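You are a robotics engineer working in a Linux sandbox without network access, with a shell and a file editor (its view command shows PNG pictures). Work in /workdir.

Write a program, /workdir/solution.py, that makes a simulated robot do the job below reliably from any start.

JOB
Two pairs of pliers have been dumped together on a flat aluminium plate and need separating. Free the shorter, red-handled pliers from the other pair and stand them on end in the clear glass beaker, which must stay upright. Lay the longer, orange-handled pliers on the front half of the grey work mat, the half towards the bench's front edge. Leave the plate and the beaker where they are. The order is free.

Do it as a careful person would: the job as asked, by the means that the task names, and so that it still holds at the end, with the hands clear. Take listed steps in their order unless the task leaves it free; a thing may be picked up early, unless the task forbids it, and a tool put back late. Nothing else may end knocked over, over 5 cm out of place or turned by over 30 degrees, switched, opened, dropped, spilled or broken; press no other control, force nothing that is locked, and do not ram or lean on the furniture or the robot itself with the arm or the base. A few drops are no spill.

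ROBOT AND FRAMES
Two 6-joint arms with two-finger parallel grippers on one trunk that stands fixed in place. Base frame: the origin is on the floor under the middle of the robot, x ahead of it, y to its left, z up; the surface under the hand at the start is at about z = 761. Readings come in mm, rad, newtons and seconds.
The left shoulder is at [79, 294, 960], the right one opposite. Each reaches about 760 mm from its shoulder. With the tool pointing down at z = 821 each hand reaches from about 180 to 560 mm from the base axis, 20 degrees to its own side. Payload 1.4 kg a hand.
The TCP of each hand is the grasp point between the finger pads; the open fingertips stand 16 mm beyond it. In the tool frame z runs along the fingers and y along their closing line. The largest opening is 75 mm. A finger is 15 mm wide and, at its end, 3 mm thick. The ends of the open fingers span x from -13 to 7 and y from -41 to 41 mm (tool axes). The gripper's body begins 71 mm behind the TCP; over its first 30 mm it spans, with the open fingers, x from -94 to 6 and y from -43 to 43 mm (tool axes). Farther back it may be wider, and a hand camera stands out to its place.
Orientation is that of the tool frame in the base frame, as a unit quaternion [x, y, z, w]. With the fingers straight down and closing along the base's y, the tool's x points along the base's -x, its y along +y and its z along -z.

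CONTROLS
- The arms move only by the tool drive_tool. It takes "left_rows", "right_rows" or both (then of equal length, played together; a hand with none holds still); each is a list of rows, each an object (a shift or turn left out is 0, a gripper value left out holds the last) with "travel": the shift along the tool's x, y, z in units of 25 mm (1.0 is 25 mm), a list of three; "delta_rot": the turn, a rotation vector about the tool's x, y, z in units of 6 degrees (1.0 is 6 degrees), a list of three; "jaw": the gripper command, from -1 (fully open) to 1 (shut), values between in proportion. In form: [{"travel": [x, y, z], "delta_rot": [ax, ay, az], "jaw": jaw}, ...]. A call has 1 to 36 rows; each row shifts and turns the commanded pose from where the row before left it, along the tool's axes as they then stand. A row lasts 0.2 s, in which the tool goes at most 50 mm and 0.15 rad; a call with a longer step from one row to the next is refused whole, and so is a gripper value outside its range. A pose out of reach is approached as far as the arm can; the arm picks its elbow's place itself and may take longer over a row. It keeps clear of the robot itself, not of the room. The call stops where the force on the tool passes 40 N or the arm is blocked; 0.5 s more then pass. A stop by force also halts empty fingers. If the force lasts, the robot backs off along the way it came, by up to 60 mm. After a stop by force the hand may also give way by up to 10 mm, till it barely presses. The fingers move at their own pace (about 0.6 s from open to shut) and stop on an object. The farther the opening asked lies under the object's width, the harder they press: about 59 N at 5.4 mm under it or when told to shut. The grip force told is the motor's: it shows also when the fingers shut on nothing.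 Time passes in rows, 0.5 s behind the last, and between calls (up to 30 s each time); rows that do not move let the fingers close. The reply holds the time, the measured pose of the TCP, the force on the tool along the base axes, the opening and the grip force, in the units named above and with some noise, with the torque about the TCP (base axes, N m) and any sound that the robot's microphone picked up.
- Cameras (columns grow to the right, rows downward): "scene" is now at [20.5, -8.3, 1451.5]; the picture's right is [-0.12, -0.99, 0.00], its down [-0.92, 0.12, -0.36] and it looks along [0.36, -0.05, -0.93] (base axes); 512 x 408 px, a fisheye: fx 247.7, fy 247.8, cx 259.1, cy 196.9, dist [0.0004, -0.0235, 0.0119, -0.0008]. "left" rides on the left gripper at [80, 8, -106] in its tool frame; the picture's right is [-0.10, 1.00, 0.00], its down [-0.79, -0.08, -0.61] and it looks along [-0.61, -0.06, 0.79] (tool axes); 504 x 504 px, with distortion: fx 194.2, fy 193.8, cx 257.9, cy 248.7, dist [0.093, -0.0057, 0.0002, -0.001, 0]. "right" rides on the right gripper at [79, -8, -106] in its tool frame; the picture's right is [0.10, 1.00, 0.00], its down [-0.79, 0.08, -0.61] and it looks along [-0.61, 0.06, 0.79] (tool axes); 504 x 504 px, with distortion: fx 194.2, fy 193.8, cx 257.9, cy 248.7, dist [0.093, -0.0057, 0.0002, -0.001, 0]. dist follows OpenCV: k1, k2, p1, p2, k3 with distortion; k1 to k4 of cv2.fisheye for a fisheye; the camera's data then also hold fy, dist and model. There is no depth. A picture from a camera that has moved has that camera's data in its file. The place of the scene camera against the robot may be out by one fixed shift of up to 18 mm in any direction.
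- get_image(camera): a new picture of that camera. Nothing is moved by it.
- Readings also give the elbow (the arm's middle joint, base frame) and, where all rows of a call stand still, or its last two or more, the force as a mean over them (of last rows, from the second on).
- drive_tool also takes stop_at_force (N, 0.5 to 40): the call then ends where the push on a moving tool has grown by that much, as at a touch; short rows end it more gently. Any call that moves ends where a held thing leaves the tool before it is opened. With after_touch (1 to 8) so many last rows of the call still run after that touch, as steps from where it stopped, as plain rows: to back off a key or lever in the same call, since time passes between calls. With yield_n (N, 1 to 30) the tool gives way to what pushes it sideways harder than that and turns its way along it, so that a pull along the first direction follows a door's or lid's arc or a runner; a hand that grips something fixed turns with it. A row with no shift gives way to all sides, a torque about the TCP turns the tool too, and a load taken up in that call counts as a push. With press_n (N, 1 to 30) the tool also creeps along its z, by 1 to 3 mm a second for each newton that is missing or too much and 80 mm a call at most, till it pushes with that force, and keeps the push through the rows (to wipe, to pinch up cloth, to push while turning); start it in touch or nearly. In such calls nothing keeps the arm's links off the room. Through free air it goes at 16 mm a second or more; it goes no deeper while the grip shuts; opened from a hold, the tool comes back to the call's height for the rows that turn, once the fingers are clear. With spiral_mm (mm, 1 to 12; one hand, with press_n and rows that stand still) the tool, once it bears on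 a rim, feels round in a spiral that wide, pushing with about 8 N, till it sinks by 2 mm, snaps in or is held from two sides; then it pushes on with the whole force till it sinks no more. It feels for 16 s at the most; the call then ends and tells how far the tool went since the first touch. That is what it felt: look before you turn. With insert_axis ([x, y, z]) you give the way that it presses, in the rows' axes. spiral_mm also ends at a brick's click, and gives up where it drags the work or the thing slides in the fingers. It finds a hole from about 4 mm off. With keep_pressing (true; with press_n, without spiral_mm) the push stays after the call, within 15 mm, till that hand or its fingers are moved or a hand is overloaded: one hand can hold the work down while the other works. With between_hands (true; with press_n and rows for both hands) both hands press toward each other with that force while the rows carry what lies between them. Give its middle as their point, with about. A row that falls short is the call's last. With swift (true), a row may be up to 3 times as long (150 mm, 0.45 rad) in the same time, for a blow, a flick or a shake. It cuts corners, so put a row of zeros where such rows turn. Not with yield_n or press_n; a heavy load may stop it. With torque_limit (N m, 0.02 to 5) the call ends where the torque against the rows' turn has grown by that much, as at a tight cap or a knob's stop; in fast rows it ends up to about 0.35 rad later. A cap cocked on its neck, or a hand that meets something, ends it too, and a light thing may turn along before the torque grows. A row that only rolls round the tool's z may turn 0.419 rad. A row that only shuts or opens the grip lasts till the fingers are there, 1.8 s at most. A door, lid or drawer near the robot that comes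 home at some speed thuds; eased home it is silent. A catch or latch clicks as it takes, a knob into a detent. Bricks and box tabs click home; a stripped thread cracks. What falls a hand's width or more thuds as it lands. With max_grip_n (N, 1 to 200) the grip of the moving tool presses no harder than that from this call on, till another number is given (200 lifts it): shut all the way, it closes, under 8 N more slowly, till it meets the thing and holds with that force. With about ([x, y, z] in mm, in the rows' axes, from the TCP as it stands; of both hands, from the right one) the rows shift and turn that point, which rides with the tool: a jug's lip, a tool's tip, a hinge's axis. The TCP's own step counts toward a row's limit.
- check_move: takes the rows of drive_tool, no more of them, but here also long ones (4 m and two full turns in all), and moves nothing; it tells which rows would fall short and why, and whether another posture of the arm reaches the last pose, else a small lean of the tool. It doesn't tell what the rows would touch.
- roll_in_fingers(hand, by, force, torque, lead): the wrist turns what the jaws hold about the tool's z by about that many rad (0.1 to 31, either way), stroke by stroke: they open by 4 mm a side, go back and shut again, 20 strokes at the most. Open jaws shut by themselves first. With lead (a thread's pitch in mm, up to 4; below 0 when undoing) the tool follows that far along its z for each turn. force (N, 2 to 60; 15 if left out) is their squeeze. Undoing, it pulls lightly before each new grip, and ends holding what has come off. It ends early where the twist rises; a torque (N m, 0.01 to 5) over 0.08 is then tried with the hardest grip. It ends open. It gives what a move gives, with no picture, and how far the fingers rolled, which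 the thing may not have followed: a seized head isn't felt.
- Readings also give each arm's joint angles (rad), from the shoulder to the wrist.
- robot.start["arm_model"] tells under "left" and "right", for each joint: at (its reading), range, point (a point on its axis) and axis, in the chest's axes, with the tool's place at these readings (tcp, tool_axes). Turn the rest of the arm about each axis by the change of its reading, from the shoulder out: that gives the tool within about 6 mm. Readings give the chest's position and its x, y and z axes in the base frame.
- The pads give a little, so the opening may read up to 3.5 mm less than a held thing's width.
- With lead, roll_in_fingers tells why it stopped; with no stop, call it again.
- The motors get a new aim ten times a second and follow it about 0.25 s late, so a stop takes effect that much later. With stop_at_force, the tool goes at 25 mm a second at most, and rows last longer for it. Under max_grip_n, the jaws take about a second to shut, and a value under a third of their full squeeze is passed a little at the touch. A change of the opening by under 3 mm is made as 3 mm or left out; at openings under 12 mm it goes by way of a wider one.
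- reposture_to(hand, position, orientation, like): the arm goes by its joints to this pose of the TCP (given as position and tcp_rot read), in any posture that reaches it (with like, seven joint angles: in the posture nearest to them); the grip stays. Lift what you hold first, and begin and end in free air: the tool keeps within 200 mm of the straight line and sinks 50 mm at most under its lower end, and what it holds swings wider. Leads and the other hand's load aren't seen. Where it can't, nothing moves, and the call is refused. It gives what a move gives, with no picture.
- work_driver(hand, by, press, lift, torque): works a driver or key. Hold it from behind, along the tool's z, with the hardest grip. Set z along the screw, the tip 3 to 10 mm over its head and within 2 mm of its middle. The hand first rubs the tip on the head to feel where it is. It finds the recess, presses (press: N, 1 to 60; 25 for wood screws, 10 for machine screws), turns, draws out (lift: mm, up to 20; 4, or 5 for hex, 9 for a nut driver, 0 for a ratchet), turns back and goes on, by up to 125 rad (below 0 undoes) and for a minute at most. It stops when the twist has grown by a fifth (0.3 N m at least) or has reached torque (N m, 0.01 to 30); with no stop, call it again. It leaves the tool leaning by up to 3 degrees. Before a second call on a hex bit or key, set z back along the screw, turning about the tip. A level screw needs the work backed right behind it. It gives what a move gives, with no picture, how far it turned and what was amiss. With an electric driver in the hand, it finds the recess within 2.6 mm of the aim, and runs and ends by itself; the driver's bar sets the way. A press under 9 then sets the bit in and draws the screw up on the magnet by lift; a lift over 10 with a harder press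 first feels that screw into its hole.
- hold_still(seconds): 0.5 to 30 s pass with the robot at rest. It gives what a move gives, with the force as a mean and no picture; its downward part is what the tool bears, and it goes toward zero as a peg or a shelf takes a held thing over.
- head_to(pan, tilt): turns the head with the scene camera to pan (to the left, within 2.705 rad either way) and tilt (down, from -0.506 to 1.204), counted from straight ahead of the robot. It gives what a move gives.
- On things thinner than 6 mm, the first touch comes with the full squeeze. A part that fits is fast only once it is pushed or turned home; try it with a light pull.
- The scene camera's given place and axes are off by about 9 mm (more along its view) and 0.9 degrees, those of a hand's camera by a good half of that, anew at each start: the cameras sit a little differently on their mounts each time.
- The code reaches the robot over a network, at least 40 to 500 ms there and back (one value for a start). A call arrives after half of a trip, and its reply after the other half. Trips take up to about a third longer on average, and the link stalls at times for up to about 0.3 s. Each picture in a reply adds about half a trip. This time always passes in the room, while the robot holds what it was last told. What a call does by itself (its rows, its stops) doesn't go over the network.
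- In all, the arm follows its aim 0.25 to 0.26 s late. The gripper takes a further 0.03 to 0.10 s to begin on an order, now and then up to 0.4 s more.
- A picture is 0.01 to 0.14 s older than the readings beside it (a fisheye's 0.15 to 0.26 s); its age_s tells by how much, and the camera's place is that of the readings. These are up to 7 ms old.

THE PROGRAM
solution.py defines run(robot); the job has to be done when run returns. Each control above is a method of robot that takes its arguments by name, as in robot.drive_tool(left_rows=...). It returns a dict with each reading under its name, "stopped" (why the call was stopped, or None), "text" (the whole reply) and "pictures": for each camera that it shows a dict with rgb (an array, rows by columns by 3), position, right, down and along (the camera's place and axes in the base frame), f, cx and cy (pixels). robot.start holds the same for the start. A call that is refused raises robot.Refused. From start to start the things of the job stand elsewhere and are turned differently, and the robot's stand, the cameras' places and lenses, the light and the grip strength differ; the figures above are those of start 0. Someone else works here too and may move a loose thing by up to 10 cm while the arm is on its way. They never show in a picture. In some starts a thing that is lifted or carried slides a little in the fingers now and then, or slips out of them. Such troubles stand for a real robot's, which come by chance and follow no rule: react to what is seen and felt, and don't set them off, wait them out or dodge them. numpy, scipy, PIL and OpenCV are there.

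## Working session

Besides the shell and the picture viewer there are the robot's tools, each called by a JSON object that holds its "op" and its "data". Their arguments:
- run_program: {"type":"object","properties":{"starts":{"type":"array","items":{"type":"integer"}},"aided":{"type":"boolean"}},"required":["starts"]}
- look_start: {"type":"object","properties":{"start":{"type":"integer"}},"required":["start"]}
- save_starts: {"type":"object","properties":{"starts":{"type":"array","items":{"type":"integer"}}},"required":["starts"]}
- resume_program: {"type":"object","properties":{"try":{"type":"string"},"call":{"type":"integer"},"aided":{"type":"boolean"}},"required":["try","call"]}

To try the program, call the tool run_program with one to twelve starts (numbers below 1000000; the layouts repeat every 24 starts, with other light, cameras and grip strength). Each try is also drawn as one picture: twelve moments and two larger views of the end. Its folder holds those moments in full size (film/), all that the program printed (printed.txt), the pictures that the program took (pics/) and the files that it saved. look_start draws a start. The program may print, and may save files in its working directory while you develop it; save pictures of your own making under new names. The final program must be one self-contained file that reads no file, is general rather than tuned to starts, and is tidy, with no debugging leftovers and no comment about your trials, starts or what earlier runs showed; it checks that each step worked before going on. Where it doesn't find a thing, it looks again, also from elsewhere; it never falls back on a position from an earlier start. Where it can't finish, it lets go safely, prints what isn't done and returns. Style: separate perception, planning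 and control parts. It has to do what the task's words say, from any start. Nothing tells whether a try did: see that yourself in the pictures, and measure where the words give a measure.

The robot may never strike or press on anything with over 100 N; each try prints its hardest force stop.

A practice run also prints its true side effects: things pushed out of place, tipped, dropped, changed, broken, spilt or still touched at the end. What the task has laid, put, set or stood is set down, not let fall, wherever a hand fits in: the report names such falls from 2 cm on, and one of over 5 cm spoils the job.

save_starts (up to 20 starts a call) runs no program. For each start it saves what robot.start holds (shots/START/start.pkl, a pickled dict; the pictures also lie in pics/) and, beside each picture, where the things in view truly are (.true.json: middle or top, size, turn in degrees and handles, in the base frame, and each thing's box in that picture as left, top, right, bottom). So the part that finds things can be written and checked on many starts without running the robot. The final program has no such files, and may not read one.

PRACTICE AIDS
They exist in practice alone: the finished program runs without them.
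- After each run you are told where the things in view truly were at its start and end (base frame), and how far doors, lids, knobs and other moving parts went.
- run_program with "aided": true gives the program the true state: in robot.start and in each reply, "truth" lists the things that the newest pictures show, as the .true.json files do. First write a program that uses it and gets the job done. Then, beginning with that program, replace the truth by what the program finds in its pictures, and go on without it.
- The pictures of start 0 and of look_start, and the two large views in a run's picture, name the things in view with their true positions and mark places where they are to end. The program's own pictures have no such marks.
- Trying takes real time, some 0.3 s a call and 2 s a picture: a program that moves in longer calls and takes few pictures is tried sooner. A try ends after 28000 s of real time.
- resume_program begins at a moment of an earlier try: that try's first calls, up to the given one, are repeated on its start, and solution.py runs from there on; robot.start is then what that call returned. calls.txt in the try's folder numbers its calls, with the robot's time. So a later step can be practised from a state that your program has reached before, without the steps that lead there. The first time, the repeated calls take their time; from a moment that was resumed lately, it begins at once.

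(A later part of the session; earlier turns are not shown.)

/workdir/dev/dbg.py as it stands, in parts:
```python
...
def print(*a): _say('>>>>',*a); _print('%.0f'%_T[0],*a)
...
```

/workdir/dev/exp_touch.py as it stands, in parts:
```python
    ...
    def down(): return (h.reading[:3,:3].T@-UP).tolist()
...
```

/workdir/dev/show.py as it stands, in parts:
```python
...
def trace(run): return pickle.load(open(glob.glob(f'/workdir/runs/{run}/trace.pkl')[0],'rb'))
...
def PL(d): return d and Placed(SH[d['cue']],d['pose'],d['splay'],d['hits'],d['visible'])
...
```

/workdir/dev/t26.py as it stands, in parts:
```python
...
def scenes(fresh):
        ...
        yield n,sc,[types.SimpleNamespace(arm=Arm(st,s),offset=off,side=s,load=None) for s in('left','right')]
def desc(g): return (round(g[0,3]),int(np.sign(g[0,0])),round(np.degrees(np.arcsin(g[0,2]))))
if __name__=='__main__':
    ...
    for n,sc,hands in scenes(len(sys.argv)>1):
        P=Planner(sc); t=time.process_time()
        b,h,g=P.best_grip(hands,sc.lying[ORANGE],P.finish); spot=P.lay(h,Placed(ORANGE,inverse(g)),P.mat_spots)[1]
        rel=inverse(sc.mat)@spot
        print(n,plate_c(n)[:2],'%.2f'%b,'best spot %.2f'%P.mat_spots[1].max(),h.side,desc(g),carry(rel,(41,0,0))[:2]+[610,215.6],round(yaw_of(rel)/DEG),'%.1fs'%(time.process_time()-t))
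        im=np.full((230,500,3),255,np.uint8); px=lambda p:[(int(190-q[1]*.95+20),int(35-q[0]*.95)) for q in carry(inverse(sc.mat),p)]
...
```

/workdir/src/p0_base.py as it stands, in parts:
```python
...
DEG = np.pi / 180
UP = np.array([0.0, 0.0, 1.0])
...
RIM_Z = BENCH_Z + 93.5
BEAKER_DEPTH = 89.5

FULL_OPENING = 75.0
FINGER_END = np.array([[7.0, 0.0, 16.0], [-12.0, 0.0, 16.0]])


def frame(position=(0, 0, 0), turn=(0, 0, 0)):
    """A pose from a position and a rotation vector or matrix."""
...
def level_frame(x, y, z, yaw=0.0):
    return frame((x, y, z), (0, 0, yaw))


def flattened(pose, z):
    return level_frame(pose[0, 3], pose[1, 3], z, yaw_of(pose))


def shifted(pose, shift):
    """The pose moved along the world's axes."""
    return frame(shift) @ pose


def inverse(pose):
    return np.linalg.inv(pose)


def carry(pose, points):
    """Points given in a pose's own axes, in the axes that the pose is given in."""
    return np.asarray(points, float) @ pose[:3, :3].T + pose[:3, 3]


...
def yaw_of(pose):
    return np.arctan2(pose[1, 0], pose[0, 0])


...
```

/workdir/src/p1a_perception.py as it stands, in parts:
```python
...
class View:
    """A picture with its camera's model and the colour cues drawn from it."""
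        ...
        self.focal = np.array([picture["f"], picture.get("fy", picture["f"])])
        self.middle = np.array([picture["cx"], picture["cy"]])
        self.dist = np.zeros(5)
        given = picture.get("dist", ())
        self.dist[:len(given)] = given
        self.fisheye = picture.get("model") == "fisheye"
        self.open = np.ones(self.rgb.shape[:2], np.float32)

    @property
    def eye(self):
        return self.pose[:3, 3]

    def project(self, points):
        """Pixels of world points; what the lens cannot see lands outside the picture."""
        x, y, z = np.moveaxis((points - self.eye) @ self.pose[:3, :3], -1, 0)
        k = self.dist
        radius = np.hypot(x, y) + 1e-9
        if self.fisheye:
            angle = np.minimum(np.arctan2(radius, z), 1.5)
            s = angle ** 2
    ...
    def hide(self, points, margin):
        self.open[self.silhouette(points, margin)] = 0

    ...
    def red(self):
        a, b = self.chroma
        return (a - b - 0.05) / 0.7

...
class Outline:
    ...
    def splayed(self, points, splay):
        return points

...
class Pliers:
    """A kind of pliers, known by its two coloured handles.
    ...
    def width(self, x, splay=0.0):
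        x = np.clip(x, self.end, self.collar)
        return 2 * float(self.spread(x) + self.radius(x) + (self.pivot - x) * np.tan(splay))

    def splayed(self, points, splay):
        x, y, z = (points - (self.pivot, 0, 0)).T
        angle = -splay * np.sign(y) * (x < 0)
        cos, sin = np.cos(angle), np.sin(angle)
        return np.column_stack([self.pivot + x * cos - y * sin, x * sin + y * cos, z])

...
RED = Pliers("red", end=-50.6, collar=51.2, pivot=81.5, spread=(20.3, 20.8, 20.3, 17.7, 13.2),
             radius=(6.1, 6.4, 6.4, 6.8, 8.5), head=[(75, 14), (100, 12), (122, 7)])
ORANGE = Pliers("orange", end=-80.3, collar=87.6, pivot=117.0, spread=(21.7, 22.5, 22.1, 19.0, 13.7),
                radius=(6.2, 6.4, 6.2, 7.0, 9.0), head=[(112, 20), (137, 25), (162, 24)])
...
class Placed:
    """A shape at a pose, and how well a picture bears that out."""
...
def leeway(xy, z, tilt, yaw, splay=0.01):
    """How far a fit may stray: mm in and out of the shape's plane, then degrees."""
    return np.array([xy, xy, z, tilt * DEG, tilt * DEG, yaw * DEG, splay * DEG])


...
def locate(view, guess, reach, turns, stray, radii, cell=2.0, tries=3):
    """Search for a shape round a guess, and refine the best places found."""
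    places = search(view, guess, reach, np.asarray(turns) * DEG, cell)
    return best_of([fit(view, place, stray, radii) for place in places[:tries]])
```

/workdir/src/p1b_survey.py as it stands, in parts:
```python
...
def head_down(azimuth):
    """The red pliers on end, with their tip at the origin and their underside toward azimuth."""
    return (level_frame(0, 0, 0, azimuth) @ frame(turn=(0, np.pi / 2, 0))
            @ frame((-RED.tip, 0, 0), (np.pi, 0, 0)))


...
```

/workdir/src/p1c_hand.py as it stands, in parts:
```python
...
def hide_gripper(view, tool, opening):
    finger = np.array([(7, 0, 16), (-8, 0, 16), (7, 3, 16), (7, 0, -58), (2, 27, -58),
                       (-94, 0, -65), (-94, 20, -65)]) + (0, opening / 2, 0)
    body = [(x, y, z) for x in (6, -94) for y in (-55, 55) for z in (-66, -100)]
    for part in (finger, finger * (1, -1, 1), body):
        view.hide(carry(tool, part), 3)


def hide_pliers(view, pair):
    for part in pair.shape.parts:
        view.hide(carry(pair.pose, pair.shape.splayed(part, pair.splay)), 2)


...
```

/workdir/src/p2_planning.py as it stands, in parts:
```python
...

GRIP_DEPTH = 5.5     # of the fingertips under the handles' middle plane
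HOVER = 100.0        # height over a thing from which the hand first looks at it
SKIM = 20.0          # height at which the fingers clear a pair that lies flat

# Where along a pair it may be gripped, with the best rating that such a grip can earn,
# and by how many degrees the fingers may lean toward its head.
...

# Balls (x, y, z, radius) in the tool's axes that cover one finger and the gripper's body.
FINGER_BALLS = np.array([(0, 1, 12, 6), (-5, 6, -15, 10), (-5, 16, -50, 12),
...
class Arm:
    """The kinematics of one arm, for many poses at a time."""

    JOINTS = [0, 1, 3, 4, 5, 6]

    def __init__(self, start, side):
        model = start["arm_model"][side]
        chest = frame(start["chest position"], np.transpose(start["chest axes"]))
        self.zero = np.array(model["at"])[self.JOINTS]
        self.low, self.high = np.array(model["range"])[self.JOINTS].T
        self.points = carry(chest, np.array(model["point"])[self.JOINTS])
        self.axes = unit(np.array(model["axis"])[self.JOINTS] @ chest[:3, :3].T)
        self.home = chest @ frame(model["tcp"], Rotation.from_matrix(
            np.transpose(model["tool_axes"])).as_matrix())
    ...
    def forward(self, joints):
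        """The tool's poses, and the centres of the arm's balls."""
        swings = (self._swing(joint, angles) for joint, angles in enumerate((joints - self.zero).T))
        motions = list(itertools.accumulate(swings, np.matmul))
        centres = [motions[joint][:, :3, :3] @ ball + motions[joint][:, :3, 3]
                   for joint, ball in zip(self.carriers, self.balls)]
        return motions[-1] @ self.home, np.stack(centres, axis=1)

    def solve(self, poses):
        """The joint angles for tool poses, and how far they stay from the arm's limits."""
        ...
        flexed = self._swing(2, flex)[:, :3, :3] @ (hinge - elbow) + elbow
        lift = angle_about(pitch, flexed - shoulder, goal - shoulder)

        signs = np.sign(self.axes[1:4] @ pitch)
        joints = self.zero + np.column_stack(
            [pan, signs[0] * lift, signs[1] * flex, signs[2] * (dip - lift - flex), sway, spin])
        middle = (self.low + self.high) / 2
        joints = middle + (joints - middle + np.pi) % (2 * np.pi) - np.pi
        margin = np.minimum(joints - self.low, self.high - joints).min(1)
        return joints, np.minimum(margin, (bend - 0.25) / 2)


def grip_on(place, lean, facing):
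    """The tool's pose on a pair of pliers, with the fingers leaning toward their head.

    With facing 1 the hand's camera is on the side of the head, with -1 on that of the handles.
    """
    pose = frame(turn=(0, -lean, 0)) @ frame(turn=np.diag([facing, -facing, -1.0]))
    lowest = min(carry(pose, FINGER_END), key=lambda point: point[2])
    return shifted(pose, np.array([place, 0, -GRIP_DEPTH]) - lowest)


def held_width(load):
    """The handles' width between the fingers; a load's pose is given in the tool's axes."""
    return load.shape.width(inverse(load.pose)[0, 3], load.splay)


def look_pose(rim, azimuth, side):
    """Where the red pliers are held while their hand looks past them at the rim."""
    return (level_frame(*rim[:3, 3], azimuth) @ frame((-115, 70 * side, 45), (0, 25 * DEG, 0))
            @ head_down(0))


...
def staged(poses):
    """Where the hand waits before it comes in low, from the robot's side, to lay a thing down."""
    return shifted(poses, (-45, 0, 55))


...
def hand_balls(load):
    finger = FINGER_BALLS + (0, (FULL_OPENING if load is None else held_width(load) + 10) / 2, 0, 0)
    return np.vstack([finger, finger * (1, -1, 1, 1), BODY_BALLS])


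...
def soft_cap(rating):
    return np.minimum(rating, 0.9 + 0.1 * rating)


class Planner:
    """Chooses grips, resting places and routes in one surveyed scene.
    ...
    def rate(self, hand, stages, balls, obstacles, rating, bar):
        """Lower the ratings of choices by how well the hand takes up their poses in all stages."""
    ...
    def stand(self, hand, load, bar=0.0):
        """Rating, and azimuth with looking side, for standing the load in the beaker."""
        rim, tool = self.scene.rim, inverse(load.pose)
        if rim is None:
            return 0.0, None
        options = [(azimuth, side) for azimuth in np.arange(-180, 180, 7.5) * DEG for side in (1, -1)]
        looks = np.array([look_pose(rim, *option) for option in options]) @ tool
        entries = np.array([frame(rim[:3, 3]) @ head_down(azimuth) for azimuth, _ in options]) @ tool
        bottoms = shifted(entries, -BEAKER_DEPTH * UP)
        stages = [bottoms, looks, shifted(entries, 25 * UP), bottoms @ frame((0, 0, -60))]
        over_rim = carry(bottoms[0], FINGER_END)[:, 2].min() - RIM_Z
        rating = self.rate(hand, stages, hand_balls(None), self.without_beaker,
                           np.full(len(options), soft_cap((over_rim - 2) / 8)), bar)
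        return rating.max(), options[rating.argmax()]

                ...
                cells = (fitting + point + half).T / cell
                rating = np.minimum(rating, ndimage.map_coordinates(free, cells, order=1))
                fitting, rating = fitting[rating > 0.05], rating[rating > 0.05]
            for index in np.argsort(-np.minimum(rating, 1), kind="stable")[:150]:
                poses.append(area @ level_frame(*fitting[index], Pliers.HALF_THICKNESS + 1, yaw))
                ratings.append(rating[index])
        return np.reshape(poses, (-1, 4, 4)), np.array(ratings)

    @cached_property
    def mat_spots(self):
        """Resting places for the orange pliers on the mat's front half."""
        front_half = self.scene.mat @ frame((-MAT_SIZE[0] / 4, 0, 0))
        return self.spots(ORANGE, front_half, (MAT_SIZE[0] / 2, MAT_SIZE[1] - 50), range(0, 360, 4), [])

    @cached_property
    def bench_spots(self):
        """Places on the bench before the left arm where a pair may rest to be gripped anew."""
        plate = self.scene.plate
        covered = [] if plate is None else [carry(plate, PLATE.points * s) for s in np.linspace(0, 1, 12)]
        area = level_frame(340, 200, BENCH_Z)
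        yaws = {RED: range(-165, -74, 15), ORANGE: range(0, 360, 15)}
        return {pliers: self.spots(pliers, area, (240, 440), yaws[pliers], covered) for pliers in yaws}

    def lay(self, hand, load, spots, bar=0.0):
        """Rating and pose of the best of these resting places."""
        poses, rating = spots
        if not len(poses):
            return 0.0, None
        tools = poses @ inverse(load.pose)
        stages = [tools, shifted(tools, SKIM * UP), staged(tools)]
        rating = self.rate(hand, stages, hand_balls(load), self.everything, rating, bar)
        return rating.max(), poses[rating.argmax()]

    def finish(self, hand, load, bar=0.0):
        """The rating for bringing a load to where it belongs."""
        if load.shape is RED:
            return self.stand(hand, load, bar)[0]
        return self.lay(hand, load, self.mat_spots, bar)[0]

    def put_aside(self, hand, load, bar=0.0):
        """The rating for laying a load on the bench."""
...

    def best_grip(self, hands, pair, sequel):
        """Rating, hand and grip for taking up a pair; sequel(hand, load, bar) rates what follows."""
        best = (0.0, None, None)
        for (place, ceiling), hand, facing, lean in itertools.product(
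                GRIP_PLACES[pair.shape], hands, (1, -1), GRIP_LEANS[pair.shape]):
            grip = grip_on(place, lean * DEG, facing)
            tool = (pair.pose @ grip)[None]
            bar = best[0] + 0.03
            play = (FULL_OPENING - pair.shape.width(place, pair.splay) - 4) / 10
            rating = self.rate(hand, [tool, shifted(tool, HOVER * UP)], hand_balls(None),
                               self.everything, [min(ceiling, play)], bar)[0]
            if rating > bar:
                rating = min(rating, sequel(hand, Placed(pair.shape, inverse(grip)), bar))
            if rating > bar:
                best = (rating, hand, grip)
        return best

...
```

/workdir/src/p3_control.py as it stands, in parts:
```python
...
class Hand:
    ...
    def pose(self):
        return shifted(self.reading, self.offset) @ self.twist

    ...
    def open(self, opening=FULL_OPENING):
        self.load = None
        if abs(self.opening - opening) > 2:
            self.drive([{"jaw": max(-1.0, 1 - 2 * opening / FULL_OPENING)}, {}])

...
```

```bash
cd /workdir && cut -c1-200 runs/011_start7/trace.txt | grep -v 'tie d\|ground' | head -150
```

```text
  3.8   sweep left [ 255.   409.  1034.4] lag [ 0.  -1.  -0.6] 0.5deg
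  7.3   sweep right [ 255.3 -408.7 1033.9] lag [ 0.3  1.3 -1.1] 0.5deg
  8.6 #3 SCENE plate [309.7  26.6] rim [ 258.7 -196.3] stands False {'orange': [311, 66, 777, -90, 0, 81], 'red': [319, 66, 789, -92, 0, 94]}
  8.6 PICK red 0.60 ('left', -13, 1, 30)
 16.1   sweep left [322.   80.1 904.6] lag [2.2 0.8 1.7] 0.6deg
 16.1   #4 near 94/94 [318.8  66.9 788.6] [-92.   -2.7   3.5] splay 0.1
 18.5   move to [318.4  80.2 842.3] left [-0.9  0.4  0.9] 0.3deg lag [ 0.8 -0.5  2.9]
 18.5   #5 near 93/94 [318.7  66.8 789.9] [-92.1  -2.7   6.9] splay 0.1
 20.4   move to [317.5  80.1 819.5] left [ 0.9  1.3 -0.5] 0.5deg lag [ 1.  -0.8  2.6]
 20.4   #6 near 92/94 [318.6  67.  789.9] [-92.2  -2.7   8.5] splay 0.1
 25.8   move to [317.   80.4 803.5] left [-0.8 -1.8  0.5] 0.1deg lag [ 1.1 -4.1 12.1]
 25.8   #7 near 92/94 [318.5  67.  790.2] [-92.3  -3.    9.5] splay 0.1
 31.0   move to [316.7  80.5 803.7] left [ 0.  -0.5  1.5] 0.6deg lag [ 2.2 -8.2 20.9]
 32.8   shut 12.6 fingers 4 [  0.9   0.7 -12.6]
 34.3 >>>> Setback: the fingers did not shut on the red handles.
 35.8   move to [316.4  78.2 806. ] left [ 1.3 -1.9 -6.1] 0.3deg lag [ 41.9 -11.2  23.4]
 36.9   move to [317.6  80.3 818.9] left [-24.7   6.2 -19.2] 5.9deg lag [17.3 -5.   4.1]
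 39.7   move to [315.8  77.1 844.6] left [-1.3 -0.1  0.1] 0.4deg lag [-2.5  1.8 -5. ]
 41.4   move to [312.2  81.6 903. ] left [-0.5 -1.9  1.1] 0.8deg lag [-3.  -0.1 -3.9]
 45.9   sweep left [ 257.1  408.9 1031.3] lag [ 2.1 -1.1 -3.7] 0.5deg
 47.0 #8 SCENE plate [307.3  24.8] rim [ 258.5 -196.1] stands False {'orange': [277, 63, 777, -74, 7, 80], 'red': [287, 63, 788, -68, 7, 94]}
 47.0 PICK red 0.00 None
 47.0 PICK red 0.60 ('left', 23, -1, 30)
 57.4   sweep left [306.5  40.7 903.3] lag [1.3 1.9 3.3] 0.8deg
 57.4   #9 near 77/84 [287.   64.9 788.6] [-69.1  -1.1   1.8] splay 5.6
 60.8   move to [294.8  43.4 840.8] left [-0.9  1.1 -1.6] 0.3deg lag [-0.2 -0.3  1. ]
 60.8   #10 near 85/94 [289.5  76.6 794.4] [-69.6  -0.3   7. ] splay 5.7
 62.5   move to [296.2  54.5 822.3] left [-1.1  0.   1.9] 0.9deg lag [ 0.2 -0.7  2.7]
 62.5   #11 plate FAILED 64/107
 62.5   #11 near 83/94 [286.3  67.6 789.6] [-69.8  -2.7   7.9] splay 5.7
 67.8   move to [292.6  45.9 802.4] left [-0.1  1.2 -1.4] 0.3deg lag [ 5.6 -2.6 -0.2]
 67.8   #12 plate FAILED 31/95
 67.8   #12 near 76/86 [286.3  66.8 788.8] [-69.2  -2.8  11. ] splay 5.8
 71.8   move to [292.2  45.  801.5] left [-0.  -0.5  0.9] 0.5deg lag [2.3 2.4 1.9]
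 73.3   shut 49.6 fingers 5 [  0.9   0.7 -12.5]
 77.1   #13 held 67/79 change [ 6.1 -1.5 -4.4] [ 3.4 -2.4  3.7] grip at [18.2  1.5 16.4] splay 0.2
 77.1 LAY 1.08 (array([372., 255., 769.]), np.float64(-90.0))
 80.8   sweep left [336.5 274.6 864.3] lag [-3.4  0.1 -2.8] 0.9deg
 80.8   #14 held 74/79 change [ 1.3 -0.6 -1.3] [ 0.3 -1.1  0.6] grip at [17.2  2.2 17.3] splay 0.7
 82.5   move to [329.2 278.8 841.3] left [0.7 1.5 3.1] 0.5deg lag [-0.6  1.2  0.8]
 82.5   #15 held 76/79 change [ 0.5 -0.2 -0.7] [ 0.3 -0.4  0.7] grip at [16.8  2.6 17.9] splay 0.9
 85.8   move to [374.6 279.2 806.9] left [-0.1  0.1 -0.8] 0.3deg lag [-2.1  2.7 -2.1]
 85.8   #16 held 66/79 change [-0.2 -0.1 -0.1] [0.1 0.2 0.6] grip at [17.   2.8 18. ] splay 1.0
 87.1   move to [374.8 279.  801. ] left [ 0.2  1.  -1. ] 0.4deg lag [-0.1  3.1 -2.9]
 93.3   touch True lowest z 767.6 ypr [-90.4  -0.2   0.5] lag [ 3.   2.4 11.2]
 93.3   #17 held 67/79 change [13.7 -0.9 -2. ] [-1.5  3.1  0.1] grip at [ 2.1  3.9 20.2] splay 1.1
 97.7   move to [377.8 279.1 808.4] left [ 2.  -1.1  2.5] 0.5deg lag [-2.9 -0.5 -2.9]
 99.4   move to [332.8 279.1 843.4] left [ 4.7 -0.1  2.1] 0.8deg lag [ 1.8 -0.6 -0.8]
106.7   sweep left [ 257.3  408.2 1032.1] lag [ 2.3 -1.8 -2.9] 0.6deg
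107.9 #18 SCENE plate [307.3  24.8] rim [ 258.6 -196.2] stands False {'orange': [277, 61, 777, -73, 7, 90], 'red': [377, 298, 769, -92, 0, 91]}
107.9 PICK red 1.02 ('left', 8, 1, 25)
115.6   sweep left [387.7 295.7 880.6] lag [0.1 2.8 2.7] 0.6deg
115.6   #19 plate FAILED 36/38
115.6   #19 near 94/94 [377.  300.4 766.2] [-91.4  -1.7   0.5] splay 0.2
118.0   move to [376.7 292.7 820.5] left [1.3 0.4 0.7] 0.9deg lag [1.2 1.6 3.7]
118.0   #20 plate FAILED 18/19
118.0   #20 near FAILED 18/94 [375.5 292.8 766.6] [-120.9   -5.3    1.8] splay -1.1
118.0 >>>> Setback: the red pliers are not where they were.
121.1   move to [379.3 294.1 881.3] left [0.1 0.4 1.1] 0.4deg lag [-1.3 -0.5 -3.1]
124.4   sweep left [ 256.6  409.2 1031.1] lag [ 1.6 -0.8 -3.9] 0.6deg
125.6 #21 SCENE plate [307.2  24.9] rim [ 258.8 -196.2] stands False {'orange': [277, 61, 777, -73, 7, 90], 'red': [334, 330, 769, -109, 12, 90]}
125.6 PICK red 0.00 None
125.6 PICK red 0.55 ('left', 44, 1, 30)
132.7   sweep left [329.8 288.9 886.1] lag [1.9 2.8 3.9] 1.0deg
132.7   #22 near 92/91 [332.3 331.9 768.8] [-108.1    0.2    0.3] splay 13.2
135.0   move to [318.5 289.6 822.9] left [-0.1 -1.3 -0. ] 0.6deg lag [ 1.2 -0.2  4.5]
135.0   #23 plate FAILED 33/34
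135.0   #23 near 73/70 [329.1 333.1 771.7] [-107.     0.7    3.8] splay 13.5
136.8   move to [315.2 290.7 801.5] left [ 1.   1.  -1.7] 1.0deg lag [ 1.7 -0.3  3.1]
136.8   #24 plate FAILED 21/22
136.8   #24 near 50/49 [328.  333.1 771.5] [-107.    -0.5    2.8] splay 13.6
142.0   move to [314.5 290.9 786.2] left [-0.2 -0.9  1.8] 0.6deg lag [-2.3 -5.9 17.1]
142.0   #25 plate FAILED 21/22
142.0   #25 near 42/40 [328.3 332.6 771.1] [-107.3   -0.3    1.6] splay 13.4
144.3   move to [314.7 290.4 785.7] left [ 1.3 -0.1  0.5] 0.4deg lag [-1.9 -7.1 20.2]
146.2   shut 49.6 fingers 5 [  0.9   0.7 -12.5]
149.5   !! drive_tool stopped in row 5 (left hand): the held thing left the tool; the commanded pose is now the measured one | []
149.5 >>>> Setback: the red pliers have slipped out of the fingers.
152.7   sweep left [ 255.7  408.5 1030.5] lag [ 0.7 -1.5 -4.5] 0.6deg
153.8 #26 SCENE plate [307.1  24.8] rim [ 258.4 -196. ] stands False {'orange': [278, 60, 777, -73, 7, 90], 'red': [330, 335, 769, -110, 0, 90]}
153.8 PICK red 1.01 ('left', 10, 1, 20)
162.4   sweep left [340.8 333.5 878. ] lag [-0.5  3.3  3.7] 1.0deg
162.4   #27 plate FAILED 20/21
162.4   #27 near 94/94 [330.6 337.8 764.3] [-110.3   -2.2    1.2] splay 0.1
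164.7   move to [327.1 329.2 818.3] left [ 2.2  0.2 -0.8] 0.2deg lag [0.5 1.7 2.7]
164.7   #28 plate FAILED 0/5
164.7   #28 near 94/94 [331.  339.4 764.3] [-111.    -1.2    3.2] splay 0.3
166.5   move to [326.9 330.8 794.1] left [ 2.1 -0.5 -0.2] 0.2deg lag [ 2.1 -0.3  2.9]
166.5   #29 plate FAILED 0/3
166.5   #29 near 92/94 [331.2 341.4 764.6] [-111.2   -1.6    3.4] splay 0.3
171.7   move to [327.  332.9 778.5] left [1.3 0.6 0.9] 0.5deg lag [7.9 4.3 7.4]
171.7   #30 plate FAILED 0/4
171.7   #30 near 91/94 [331.  341.  764.9] [-111.5   -1.8    3.6] splay 0.3
171.7   move to [326.7 332.6 778.8] left [ 0.8 -0.5  0.8] 0.6deg lag [7.1 2.9 7.6]
173.9   shut 53.1 fingers 5 [  0.9   0.7 -12.5]
177.7   #31 held 62/64 change [-0.7  0.5  0.9] [ 0.3 -0.4 -0.7] grip at [10.9 -0.7 13.3] splay 0.4
177.7 STAND [0.97, [-2.23, -1.0]]
189.5   sweep left [ 265.1  -85.2 1007.6] lag [ 2.7  5.  -4.4] 1.7deg
189.5   #32 held 62/64 change [-0.8 -0.3 -1.9] [0.2 0.4 3.6] grip at [11.6  0.5 15.4] splay 0.4
189.5   #32 rim 61/71 [-4.1 -5.9  6.6] [-0.1  1.9 -3.3]
192.5   move to [ 267.3 -183.5 1009.9] left [-2.1 -2.3 -5. ] 1.6deg lag [ 1.9  1.2 -9.2]
193.6   move to [ 267.3 -183.5  982.9] left [-2.4 -0.5  1.6] 0.6deg lag [-0.6  0.7 -7.7]
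193.6   #33 held 56/64 change [-0.   0.  -0.6] [-0.   0.5  0.3] grip at [11.4  0.6 16. ] splay 0.3
193.6   #33 rim FAILED 12/18 [ 2.  -3.1  3.5] [-0.  -0.2  0. ]
193.6 >>>> Setback: the beaker's rim is not under the pliers.
196.3   move to [ 265.2 -185.8 1004.9] left [ 1.9 -1.2  1.4] 0.2deg lag [  0.4   0.7 -23.8]
198.9   move to [ 255.7  -89.2 1001.4] left [1.  1.8 6.9] 1.5deg lag [  1.4   2.4 -16.9]
208.6   sweep left [ 259.6  410.6 1029.9] lag [ 4.6  0.6 -5.1] 0.4deg
209.8 #34 SCENE plate [307.3  24.5] rim [ 258.7 -196.2] stands False {'orange': [278, 60, 777, -73, 7, 90]}
209.8 STAND [0.88, [-2.23, -1.0]]
223.8   sweep left [ 263.6  -77.3 1004.4] lag [-0.2  7.8 -8.5] 2.5deg
223.8   #35 held 61/64 change [ 0.1 -0.2  0.3] [ 0.3 -0.1  0.4] grip at [11.3  0.8 15.7] splay 0.4
223.8   #35 rim 47/59 [-3.7 -5.8  8.5] [-0.   1.8 -2.6]
227.0   move to [ 267.6 -183.3 1010.2] left [-0.  -5.3 -2. ] 1.1deg lag [  1.7   1.4 -10.3]
228.4   move to [ 267.6 -183.3  983.2] left [-1.5  1.   1.3] 0.2deg lag [ 0.2  2.5 -9. ]
228.4   #36 held 58/64 change [ 0.1  0.2 -1.7] [-0.1 -1.1 -0.1] grip at [11.5  0.7 17.2] splay 0.4
228.4   #36 rim FAILED 15/19 [ 2.  -4.6  0.5] [-0.   0.2 -0.8]
228.4 >>>> Setback: the beaker's rim is not under the pliers.
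230.9   move to [ 267.5 -188.5 1008.1] left [ 0.7  0.4 -5.6] 1.1deg lag [  1.5   3.1 -23.7]
234.7   move to [254.1 -81.4 995.1] left [-0.8  1.   0. ] 0.4deg lag [  0.4   2.8 -13.3]
244.3   sweep left [ 258.8  410.6 1030.9] lag [ 3.8  0.6 -4.1] 0.6deg
245.4 #37 SCENE plate [307.3  24.6] rim [ 258.7 -196.3] stands False {'orange': [278, 59, 777, -73, 7, 90]}
245.4 LAY 1.08 (array([328.4, 277.4, 769. ]), np.float64(-165.0))
258.1   !! drive_tool stopped in row 31 (left hand): the held thing left the tool; the commanded pose is now the measured one | ['heard: thud']
258.1 >>>> Setback: the red pliers have slipped out of the fingers.
262.2   sweep left [ 255.7  411.  1035.5] lag [0.7 1.  0.5] 0.7deg
263.4 #38 SCENE plate [307.2  24.7] rim [ 258.6 -196.3] stands False {'orange': [278, 60, 777, -73, 7, 90], 'red': [386, 274, 769, -174, 0, 94]}
263.4 PICK orange 0.47 ('right', 81, 1, -33)
276.0   sweep right [316.4 -20.2 891.1] lag [ 4.2 -2.2  1.4] 1.2deg
276.0   #39 near 91/94 [275.3  62.1 775.2] [-73.4  -0.7  -0.1] splay 7.0
278.2   move to [298.3 -15.2 827.9] left [-0.1  2.1  1.1] 0.4deg lag [ 3.8 -0.7  2.2]
278.2   #40 near 91/94 [275.1  62.2 775.4] [-73.5  -0.6  -0.2] splay 7.1
280.2   move to [298.  -15.1 804. ] left [ 0.4  1.8 -0.3] 0.5deg lag [3.6 0.4 1.4]
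280.2   #41 near 91/94 [275.1  62.3 775.9] [-73.5  -0.6  -0. ] splay 7.1
281.8   move to [298.  -15.1 788.4] left [-0.4  0.3  0.1] 0.1deg lag [ 2.9 -0.1  1.5]
281.8   #42 near 84/93 [275.4  61.5 776.4] [-73.5  -0.5  -0. ] splay 7.0
281.8   move to [298.3 -16.  788.9] left [-1.4  0.3 -0.1] 0.3deg lag [ 2.8 -0.9  1.4]
284.1   shut 49.6 fingers 3 [ 2.4 -2.2 -6.1]
288.3   !! drive_tool stopped in row 6 (right hand): the held thing left the tool; the commanded pose is now the measured one | []
288.3 >>>> Setback: the orange pliers have slipped out of the fingers.
296.3   sweep right [ 255.6 -409.6 1029.6] lag [ 0.6  0.4 -5.4] 1.4deg
297.5 #43 SCENE plate [307.3  24.4] rim [ 258.6 -196.2] stands False {'orange': [278, 32, 776, -72, 2, 94], 'red': [386, 274, 769, -174, 0, 93]}
297.5 PICK orange 0.51 ('left', 69, -1, 0)
309.8   sweep left [310.5 -26.8 896.6] lag [0.2 3.6 1.1] 0.7deg
309.8   #44 near 76/80 [276.7  35.1 779.7] [-72.8  -2.6  -0.7] splay 1.6
314.0   move to [297.  -30.3 833.3] left [-0.1  0.3 -0.3] 0.2deg lag [-0.6  3.2 -9.1]
314.0   #45 near 65/66 [275.1  35.8 780.2] [-72.4  -2.3   1.4] splay 1.6
318.1   move to [295.6 -29.6 809.5] left [-0.5  1.1 -2.1] 0.5deg lag [ 0.2  1.7 -0.5]
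318.1   #46 plate FAILED 41/60
318.1   #46 near 63/66 [274.6  34.  780.2] [-72.2  -1.4   2.3] splay 1.7
```

```bash
cd /workdir/dev && cat show2.py show.py | head -70; python show2.py 4 2.4 170,130,340,290 011_7:6,7 011_9:6,7 011_1:6,7 011_2:6,7; ls ../runs/011_start7/film
```

```text
# show2.py cols zoom box run:n,n run:n,n ...
from show import *
a=sys.argv; box=tuple(map(int,a[3].split(','))) if a[3]!='-' else None; ims=[]
for x in a[4:]:
    r,ns=x.split(':'); L=trace(r.replace('_','_start'))['log']
    ims+=[overlay(L,int(n),float(a[2]),box) for n in ns.split(',')]
sheet(ims,int(a[1]))
# show.py RUN n1,n2,.. [cols] [zoom] [box]
from load import *
import sys
def trace(run): return pickle.load(open(glob.glob(f'/workdir/runs/{run}/trace.pkl')[0],'rb'))
SH={'red':RED,'orange':ORANGE,'line':RIM,'grey':PLATE}
def PL(d): return d and Placed(SH[d['cue']],d['pose'],d['splay'],d['hits'],d['visible'])
def overlay(L,n,zoom=1,box=None):
    E=[e for e in L if e['n']==n and 'pic' in e]; v=View(E[0]['pic']); o=np.array(box[:2] if box else (0,0))
    im=v.rgb if box is None else v.rgb[box[1]:box[3],box[0]:box[2]]; im=cv2.resize(im,None,fx=zoom,fy=zoom,interpolation=cv2.INTER_CUBIC if zoom>1 else cv2.INTER_AREA)
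    for e in E:
        v.pose=e['pose']; it=[]
        if 'm' in e and (e['kind']!='standing' or e['m']['hits']>30): it=[(PL(e['m']),(255,0,255) if e['kind']=='plate' else (0,255,0))]
        if e['kind']=='look': it=[(Placed(Outline.fingertips(e['opening']),e['tool']),(0,255,255))]
        if e['kind']=='ground': it=[(Placed(Outline('grey',e['pts'],e['pts']),np.eye(4)),(255,0,255))]
        if e['kind']=='scene' and e['scene']:
            s=e['scene']; it=[(p,(0,255,0)) for p in[Placed(MAT,s['mat']),Placed(PLATE,s['plate']),Placed(RIM,s['rim'])]+[PL(p) for p in s['lying']] if p.pose is not None]
        for m,col in it:
            for p in (v.project(carry(m.pose,m.shape.splayed(m.shape.outline(carry(inverse(m.pose),v.eye))[0],m.splay)))-o+.5)*zoom-.5: cv2.circle(im,tuple(int(a) for a in np.round(p)),1 if zoom>=.8 and not v.fisheye else 0,col,-1)
    cv2.putText(im,str(n),(4,16),0,.6,(255,255,0),2); return im
if __name__=='__main__':
    a=sys.argv; L=trace(a[1])['log']; box=tuple(map(int,a[5].split(','))) if len(a)>5 else None
    sheet([overlay(L,int(n),float(a[4]) if len(a)>4 else 1,box) for n in a[2].split(',')],int(a[3]) if len(a)>3 else 4)
00_0s.png
01_22s.png
02_46s.png
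03_81s.png
04_107s.png
05_126s.png
06_154s.png
07_196s.png
08_235s.png
09_298s.png
10_354s.png
11_396s.png
```

View /workdir/dev/a.png

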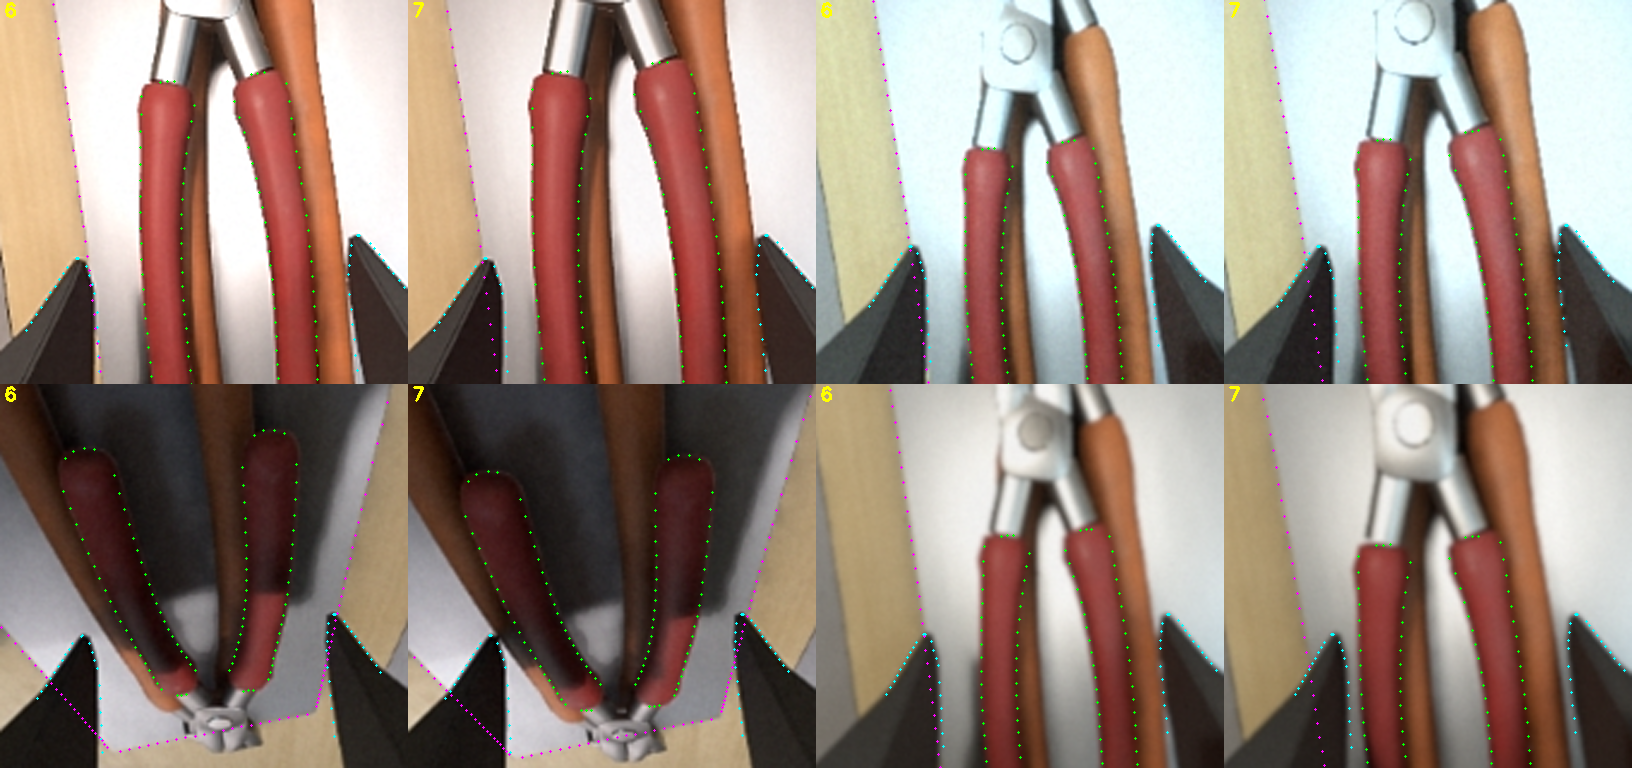

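```bash
cd /workdir/dev && cat > t31.py <<'E'
from show import *
for s in (1,2,4,7,9,11,15,16):
    L=trace('011_start%d'%s)['log']; sc=[e for e in L if e['kind']=='scene'][0]['scene']; o,r=[PL(p) for p in sc['lying']]
    out=['%d scene %.1f'%(s,carry(inverse(flattened(r.pose,0)),carry(o.pose,(0,0,0)))[1])]
    for n in (4,5,6,7):
        e=[e for e in L if e['n']==n and e['kind']=='near']; lk=[e for e in L if e['n']==n and e['kind']=='look']
        if not e: continue
        e=e[0]; v=View(e['pic']); v.pose=lk[0]['pose']; hide_gripper(v,lk[0]['tool'],lk[0]['opening']); v.pose=e['pose']; red=PL(e['m']); hide_pliers(v,red)
        m=locate(v,o,15,range(-12,13,4),leeway(8,4,5,5,1.5),(8,5,3,2,2))
        out.append('%d/%d d%.1f (vs scene %.1f) dz%.1f'%(m.hits,m.visible,carry(inverse(flattened(red.pose,0)),m.pose[:3,3])[1],carry(inverse(flattened(red.pose,0)),o.pose[:3,3])[1],red.pose[2,3]-m.pose[2,3]))
    print(' | '.join(out))
E
python t31.py
```

```text
1 scene -9.1 | 36/30 d-9.1 (vs scene -7.1) dz12.1 | 44/38 d-9.0 (vs scene -6.8) dz10.1 | 41/39 d-8.9 (vs scene -7.0) dz10.6 | 40/39 d-8.9 (vs scene -7.1) dz11.4
2 scene -8.2 | 40/39 d-8.3 (vs scene -7.6) dz9.1 | 40/40 d-8.5 (vs scene -7.5) dz10.2 | 24/25 d-7.7 (vs scene -7.6) dz12.7 | 30/26 d-9.4 (vs scene -9.0) dz8.1
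4 scene -8.0 | 40/39 d-8.6 (vs scene -6.6) dz12.3 | 43/41 d-8.5 (vs scene -6.1) dz13.3 | 38/35 d-7.9 (vs scene -4.6) dz14.9 | 38/35 d-8.4 (vs scene -5.6) dz14.5
7 scene -8.1 | 39/38 d-8.7 (vs scene -7.5) dz11.2 | 42/41 d-8.7 (vs scene -7.4) dz12.5 | 38/33 d-8.7 (vs scene -7.3) dz12.6 | 40/36 d-8.7 (vs scene -7.1) dz13.3
9 scene -8.9 | 38/37 d-8.3 (vs scene -7.6) dz10.4 | 41/39 d-8.6 (vs scene -7.4) dz12.5 | 28/30 d-7.9 (vs scene -7.8) dz13.4 | 22/22 d-8.4 (vs scene -7.6) dz11.1
11 scene -8.3 | 39/37 d-8.6 (vs scene -7.3) dz10.5 | 43/35 d-8.6 (vs scene -7.7) dz11.8 | 25/27 d-8.6 (vs scene -7.5) dz13.9 | 28/28 d-6.7 (vs scene -7.2) dz22.6
15 scene -8.1 | 22/19 d-8.2 (vs scene -5.9) dz10.6 | 38/36 d-8.3 (vs scene -5.7) dz11.9 | 33/30 d-8.4 (vs scene -5.9) dz13.9 | 32/30 d-8.6 (vs scene -6.4) dz13.8
16 scene -8.4 | 34/33 d-8.4 (vs scene -7.0) dz9.8 | 38/32 d-8.6 (vs scene -7.6) dz11.5 | 32/30 d-8.8 (vs scene -7.4) dz13.7 | 29/27 d-8.3 (vs scene -7.3) dz15.2
```

```bash
cd /workdir && cp -r src dev/src_011 && python - <<'E'
p='src/p1a_perception.py'; s=open(p).read()
s=s.replace('''    @cached_property
    def footprint(self):
        """Points along the shut pair's outer edges and middle."""''','''    @cached_property
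    def rods(self):
        """Points along the middle of the shut pair's handles and jaws."""
        x = np.arange(self.end + 5, self.tip, 4.0)
        y = np.where(x < self.collar, self.spread(x),
                     np.interp(x, *np.transpose(self.head)) - self.HALF_THICKNESS)
        return np.vstack([np.column_stack([x, side * y, 0 * x]) for side in (1, -1)])

    @cached_property
    def footprint(self):
        """Points along the shut pair's outer edges and middle."""''')
s=s.replace('''    @property
    def footprint(self):
        return carry(self.pose, self.shape.splayed(self.shape.footprint, self.splay))
''','''    def points(self, own_points):
        return carry(self.pose, self.shape.splayed(own_points, self.splay))

    @property
    def footprint(self):
        return self.points(self.shape.footprint)
''')
open(p,'w').write(s)

p='src/p1c_hand.py'; s=open(p).read()
s=s.replace("view.hide(carry(pair.pose, pair.shape.splayed(part, pair.splay)), 2)","view.hide(pair.points(part), 2)")
open(p,'w').write(s)

p='src/p2_planning.py'; s=open(p).read()
s=s.replace('GRIP_DEPTH = 5.5 ','GRIP_DEPTH = 7.5 ')
a=s.index('# Where along a pair'); b=s.index('# Balls (x, y, z')
s=s[:a]+'''# Where along a pair it may be gripped, and by how many degrees the fingers' slanted back
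# edges may be tipped toward it; each with the best rating that such a grip can earn.
GRIP_PLACES = {RED: ((12, 2.0), (4, 0.9), (-6, 0.6), (30, 0.5), (46, 0.3)),
               ORANGE: ((50, 2.0), (30, 0.95), (66, 0.9), (8, 0.6), (82, 0.3))}
GRIP_TILTS = {RED: ((30, 2.0), (25, 2.0), (20, 2.0), (12, 2.0), (0, 0.9), (-10, 0.5)),
              ORANGE: ((12, 2.0), (24, 2.0), (0, 0.9), (-10, 0.5))}

# By how many degrees a pair may be set down with one handle first, and the best rating for that.
LAY_ROLLS = ((0, 2.0), (8, 0.95), (15, 0.85))

'''+s[b:]
s=s.replace('''    JOINTS = [0, 1, 3, 4, 5, 6]
''','''    JOINTS = [0, 1, 3, 4, 5, 6]
    HARMLESS = np.array([0, 0, 0, 0, 0, 0.08])  # by how much each joint may fall short
''')
s=s.replace('''        margin = np.minimum(joints - self.low, self.high - joints).min(1)
        return joints, np.minimum(margin, (bend - 0.25) / 2)
''','''        margin = (np.minimum(joints - self.low, self.high - joints) + self.HARMLESS).min(1)
        return joints, np.minimum(margin, (bend - 0.25) / 2)

    def within_limits(self, poses):
        """The nearest poses that the joints allow, keeping the place rather than the turn."""
        allowed = np.array(poses)
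        for _ in range(2):
            allowed[:, :3, 3] = np.array(poses)[:, :3, 3]
            joints = self.solve(allowed)[0]
            limited = np.clip(joints, self.low + 0.035, self.high - 0.035)
            beyond = (limited != joints).any(1)
            allowed[beyond] = self.forward(limited)[0][beyond]
        return allowed
''')
a=s.index('def grip_on'); b=s.index('def held_width')
s=s[:a]+'''def grip_on(place, tilt, facing):
    """The tool's pose on a pair of pliers.

    With facing 1 the hand's camera is on the side of the head, with -1 on that of the handles.
    """
    pose = frame(turn=np.diag([facing, -facing, -1.0])) @ frame(turn=(0, tilt, 0))
    ends = carry(pose, FINGER_END)
    return shifted(pose, (place - ends[:, 0].mean(), 0, -GRIP_DEPTH - ends[:, 2].min()))


def finger_play(pairs, tool):
    """How much play the open fingers can have beside these pairs, and at which sideways shift."""
    x, y, z = carry(inverse(tool), np.vstack([pair.points(pair.shape.rods) for pair in pairs])).T
    beside = y[(z < 24) & (x < 10) & (x > z - 38)]
    shifts = np.arange(-9, 9.1, 0.5)
    apart = np.abs(np.abs(beside - shifts[:, None]) - (FULL_OPENING + FINGER_THICKNESS) / 2)
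    play = apart.min(1, initial=30) - Pliers.HALF_THICKNESS - FINGER_THICKNESS / 2
    return play.max(), shifts[play.argmax()]


'''+s[b:]
s=s.replace('''def look_pose(rim, azimuth, side):
    """Where the red pliers are held while their hand looks past them at the rim."""
    return (level_frame(*rim[:3, 3], azimuth) @ frame((-115, 70 * side, 45), (0, 25 * DEG, 0))
            @ head_down(0))
''','''def over_beaker(rim, azimuth, tip, lean=0):
    """The red pliers with their tip at an offset from the rim; a lean lets their hand look down."""
    return level_frame(*rim[:3, 3], azimuth) @ frame(tip, (0, lean * DEG, 0)) @ head_down(0)


def look_pose(rim, azimuth, side):
    """Where the red pliers are held while their hand looks past them at the rim."""
    return over_beaker(rim, azimuth, (-115, 70 * side, 45), 25)


def entry_pose(rim, azimuth):
    """Where the red pliers are held for a last look before they go in."""
    return over_beaker(rim, azimuth, 20 * UP, 12)
''')
a=s.index("        entries = np.array([frame(rim[:3, 3])"); b=s.index("        return rating.max(), options")
s=s[:a]+'''        entries = np.array([entry_pose(rim, azimuth) for azimuth, _ in options]) @ tool
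        bottoms = np.array([over_beaker(rim, azimuth, -BEAKER_DEPTH * UP) for azimuth, _ in options]) @ tool
        stages = [bottoms, looks, entries, shifted(bottoms, BEAKER_DEPTH * UP), bottoms @ frame((0, 0, -60))]
        over_rim = carry(bottoms[0], [*FINGER_END, (-45, 0, -17)])[:, 2].min() - RIM_Z
        downward = -bottoms[0, 2, 2]
        ceiling = soft_cap(min((over_rim - 2) / 8, (downward - 0.1) / 0.2))
        rating = self.rate(hand, stages, hand_balls(None), self.without_beaker,
                           np.full(len(options), ceiling), bar)
'''+s[b:]
a=s.index("    def lay(self"); b=s.index("    def finish")
s=s[:a]+'''    def lay(self, hand, load, spots, bar=0.0):
        """Rating and pose for setting the load down on the best of these resting places."""
        flat, ratings = spots
        best = (0.0, None)
        for roll, ceiling in LAY_ROLLS if len(flat) else ():
            toward_robot = Rotation.from_rotvec(np.outer(np.sign(flat[:, 0, 1]), (roll * DEG, 0, 0)))
            poses = shifted(flat, 22 * np.sin(roll * DEG) * UP)
            poses[:, :3, :3] = flat[:, :3, :3] @ toward_robot.as_matrix()
            tools = poses @ inverse(load.pose)
            stages = [tools, shifted(tools, SKIM * UP), staged(tools)]
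            rating = self.rate(hand, stages, hand_balls(load), self.everything,
                               np.minimum(ratings, ceiling), bar)
            if rating.max() > bar:
                best, bar = (rating.max(), poses[rating.argmax()]), rating.max() + 0.03
        return best

'''+s[b:]
a=s.index("    def best_grip")
s=s[:a]+'''    def best_grip(self, hands, pair, sequel=None):
        """Rating, hand and grip for taking a pair; sequel(hand, load, bar) rates what follows."""
        best = (0.0, None, None)
        for (place, by_place), hand, facing, (tilt, by_tilt) in itertools.product(
                GRIP_PLACES[pair.shape], hands, (1, -1), GRIP_TILTS[pair.shape]):
            grip = grip_on(place, tilt * DEG, facing)
            tool = pair.pose @ grip
            own_play = min(finger_play([pair], tool)[0],
                           (FULL_OPENING - pair.shape.width(place, pair.splay)) / 2)
            play, shift = finger_play(self.scene.lying.values(), tool)
            ceiling = min(by_place, by_tilt, soft_cap(own_play / 5), max(soft_cap(play / 4), 0.28))
            bar = best[0] + 0.03
            rating = self.rate(hand, [tool[None], shifted(tool[None], HOVER * UP)], hand_balls(None),
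                               self.everything, [ceiling], bar)[0]
            if sequel and rating > bar:
                rating = min(rating, sequel(hand, Placed(pair.shape, inverse(grip)), bar))
            if rating > bar:
                best = (rating, hand, grip @ frame((0, shift, 0)))
        return best

    def pick(self, hands, pair):
        """Hand and grip that serve to the end, or else at least for putting the pair aside."""
        choice = self.best_grip(hands, pair, self.finish)
        if choice[0] < 0.25:
            choice = max(choice, self.best_grip(hands, pair, self.put_aside), key=lambda entry: entry[0])
        return choice[1:]


'''
open(p,'w').write(s)
p='src/p0_base.py'; s=open(p).read()
s=s.replace('''FULL_OPENING = 75.0
''','''FULL_OPENING = 75.0
FINGER_THICKNESS = 3.0
''')
open(p,'w').write(s)
E
cd dev && python - <<'E'
s=open('t26.py').read()
s=s.replace("def desc(g): return (round(g[0,3]),int(np.sign(g[0,0])),round(np.degrees(np.arcsin(g[0,2]))))","def desc(g): return (round(carry(g,FINGER_END)[:,0].mean()),int(np.sign(g[0,0])),round(np.degrees(np.arcsin(g[2,0]))),'y%.1f'%g[1,3])")
s=s.replace("P=Planner(sc); t=time.process_time()\n        b,h,g=P.best_grip(hands,sc.lying[ORANGE]","del sc.lying[RED]; sc.red_stands=True; P=Planner(sc); t=time.process_time()\n        b,h,g=P.best_grip(hands,sc.lying[ORANGE]")
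s=s.replace("round(yaw_of(rel)/DEG),","round(yaw_of(rel)/DEG),'roll',ypr(rel)[2].round(),")
open('t26.py','w').write(s)
E
python t26.py; python - <<'E'
from t26 import *
for n,sc,hands in scenes(0):
    P=Planner(sc); t=time.process_time()
    b,h,g=P.best_grip(hands,sc.lying[RED],P.finish); print(n,'%.2f'%b,h.side,desc(g),finger_play(sc.lying.values(),sc.lying[RED].pose@g),'%.0fs'%(time.process_time()-t))
E
```

```text
0 [320.  80.] 0.74 best spot 0.89 left (30, 1, 24, 'y0.0') [464.3 184.6] 92 roll -15.0 1.6s
1 [420.  30.] 0.59 best spot 0.89 left (30, 1, 24, 'y0.0') [464.3 258.6] -92 roll 15.0 1.6s
2 [320. 130.] 0.83 best spot 0.89 left (50, 1, 12, 'y0.0') [464.3 124.6] 92 roll -8.0 2.0s
4 [370.  30.] 0.58 best spot 0.83 left (30, -1, 0, 'y0.0') [460.3 358.6] -92 roll 15.0 2.1s
7 [320.  30.] 0.63 best spot 0.86 right (30, 1, 0, 'y0.0') [507.8 120.5] 116 roll -15.0 1.0s
9 [370. 130.] 0.83 best spot 0.83 left (50, 1, 12, 'y0.0') [464.3 132.6] 92 roll -15.0 1.0s
11 [420. 130.] 0.83 best spot 0.83 left (50, 1, 12, 'y0.0') [464.3 306.6] -92 roll 15.0 1.2s
15 [370.  30.] 0.58 best spot 0.83 left (30, -1, 0, 'y0.0') [480.9 103.2] -80 roll 15.0 2.1s
16 [420.  30.] 0.60 best spot 0.89 left (30, 1, 24, 'y0.0') [464.3 254.6] -92 roll 15.0 1.2s
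17 [370. 130.] 0.88 best spot 0.89 left (30, 1, 0, 'y0.0') [473.5 100.4] 96 roll -8.0 1.2s
19 [320. 130.] 0.83 best spot 0.87 left (50, 1, 12, 'y0.0') [464.3 290.6] -92 roll 8.0 1.8s
20 [370.  30.] 0.59 best spot 0.83 left (50, -1, 0, 'y0.0') [480.9 111.2] -80 roll 15.0 1.9s
0 1.00 left (12, 1, 20, 'y-4.5') (np.float64(4.076522501597026), np.float64(0.0)) 0s
1 0.86 left (12, 1, 30, 'y-4.5') (np.float64(3.455595439943977), np.float64(0.0)) 0s
2 1.01 left (12, 1, 20, 'y-4.5') (np.float64(4.3247070680830575), np.float64(0.0)) 0s
4 0.52 left (12, 1, 12, 'y-4.5') (np.float64(4.350888466686172), np.float64(0.0)) 1s
7 0.90 left (4, 1, 30, 'y-5.0') (np.float64(3.8824382925420764), np.float64(0.0)) 0s
9 0.87 left (12, 1, 30, 'y-5.0') (np.float64(3.49350708914551), np.float64(0.0)) 0s
11 0.97 left (12, 1, 20, 'y-4.5') (np.float64(3.8631605495435224), np.float64(0.0)) 0s
15 0.54 left (12, 1, 12, 'y-4.5') (np.float64(4.12130187594579), np.float64(0.0)) 1s
16 0.86 left (12, 1, 20, 'y-4.5') (np.float64(3.429542516030949), np.float64(0.0)) 0s
17 1.00 left (12, 1, 20, 'y-4.5') (np.float64(4.028351480707045), np.float64(0.0)) 0s
19 0.92 left (12, 1, 30, 'y-5.0') (np.float64(3.680949667151083), np.float64(0.0)) 0s
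20 0.96 left (12, 1, 30, 'y-4.5') (np.float64(3.850083008646436), np.float64(0.0)) 0s
```

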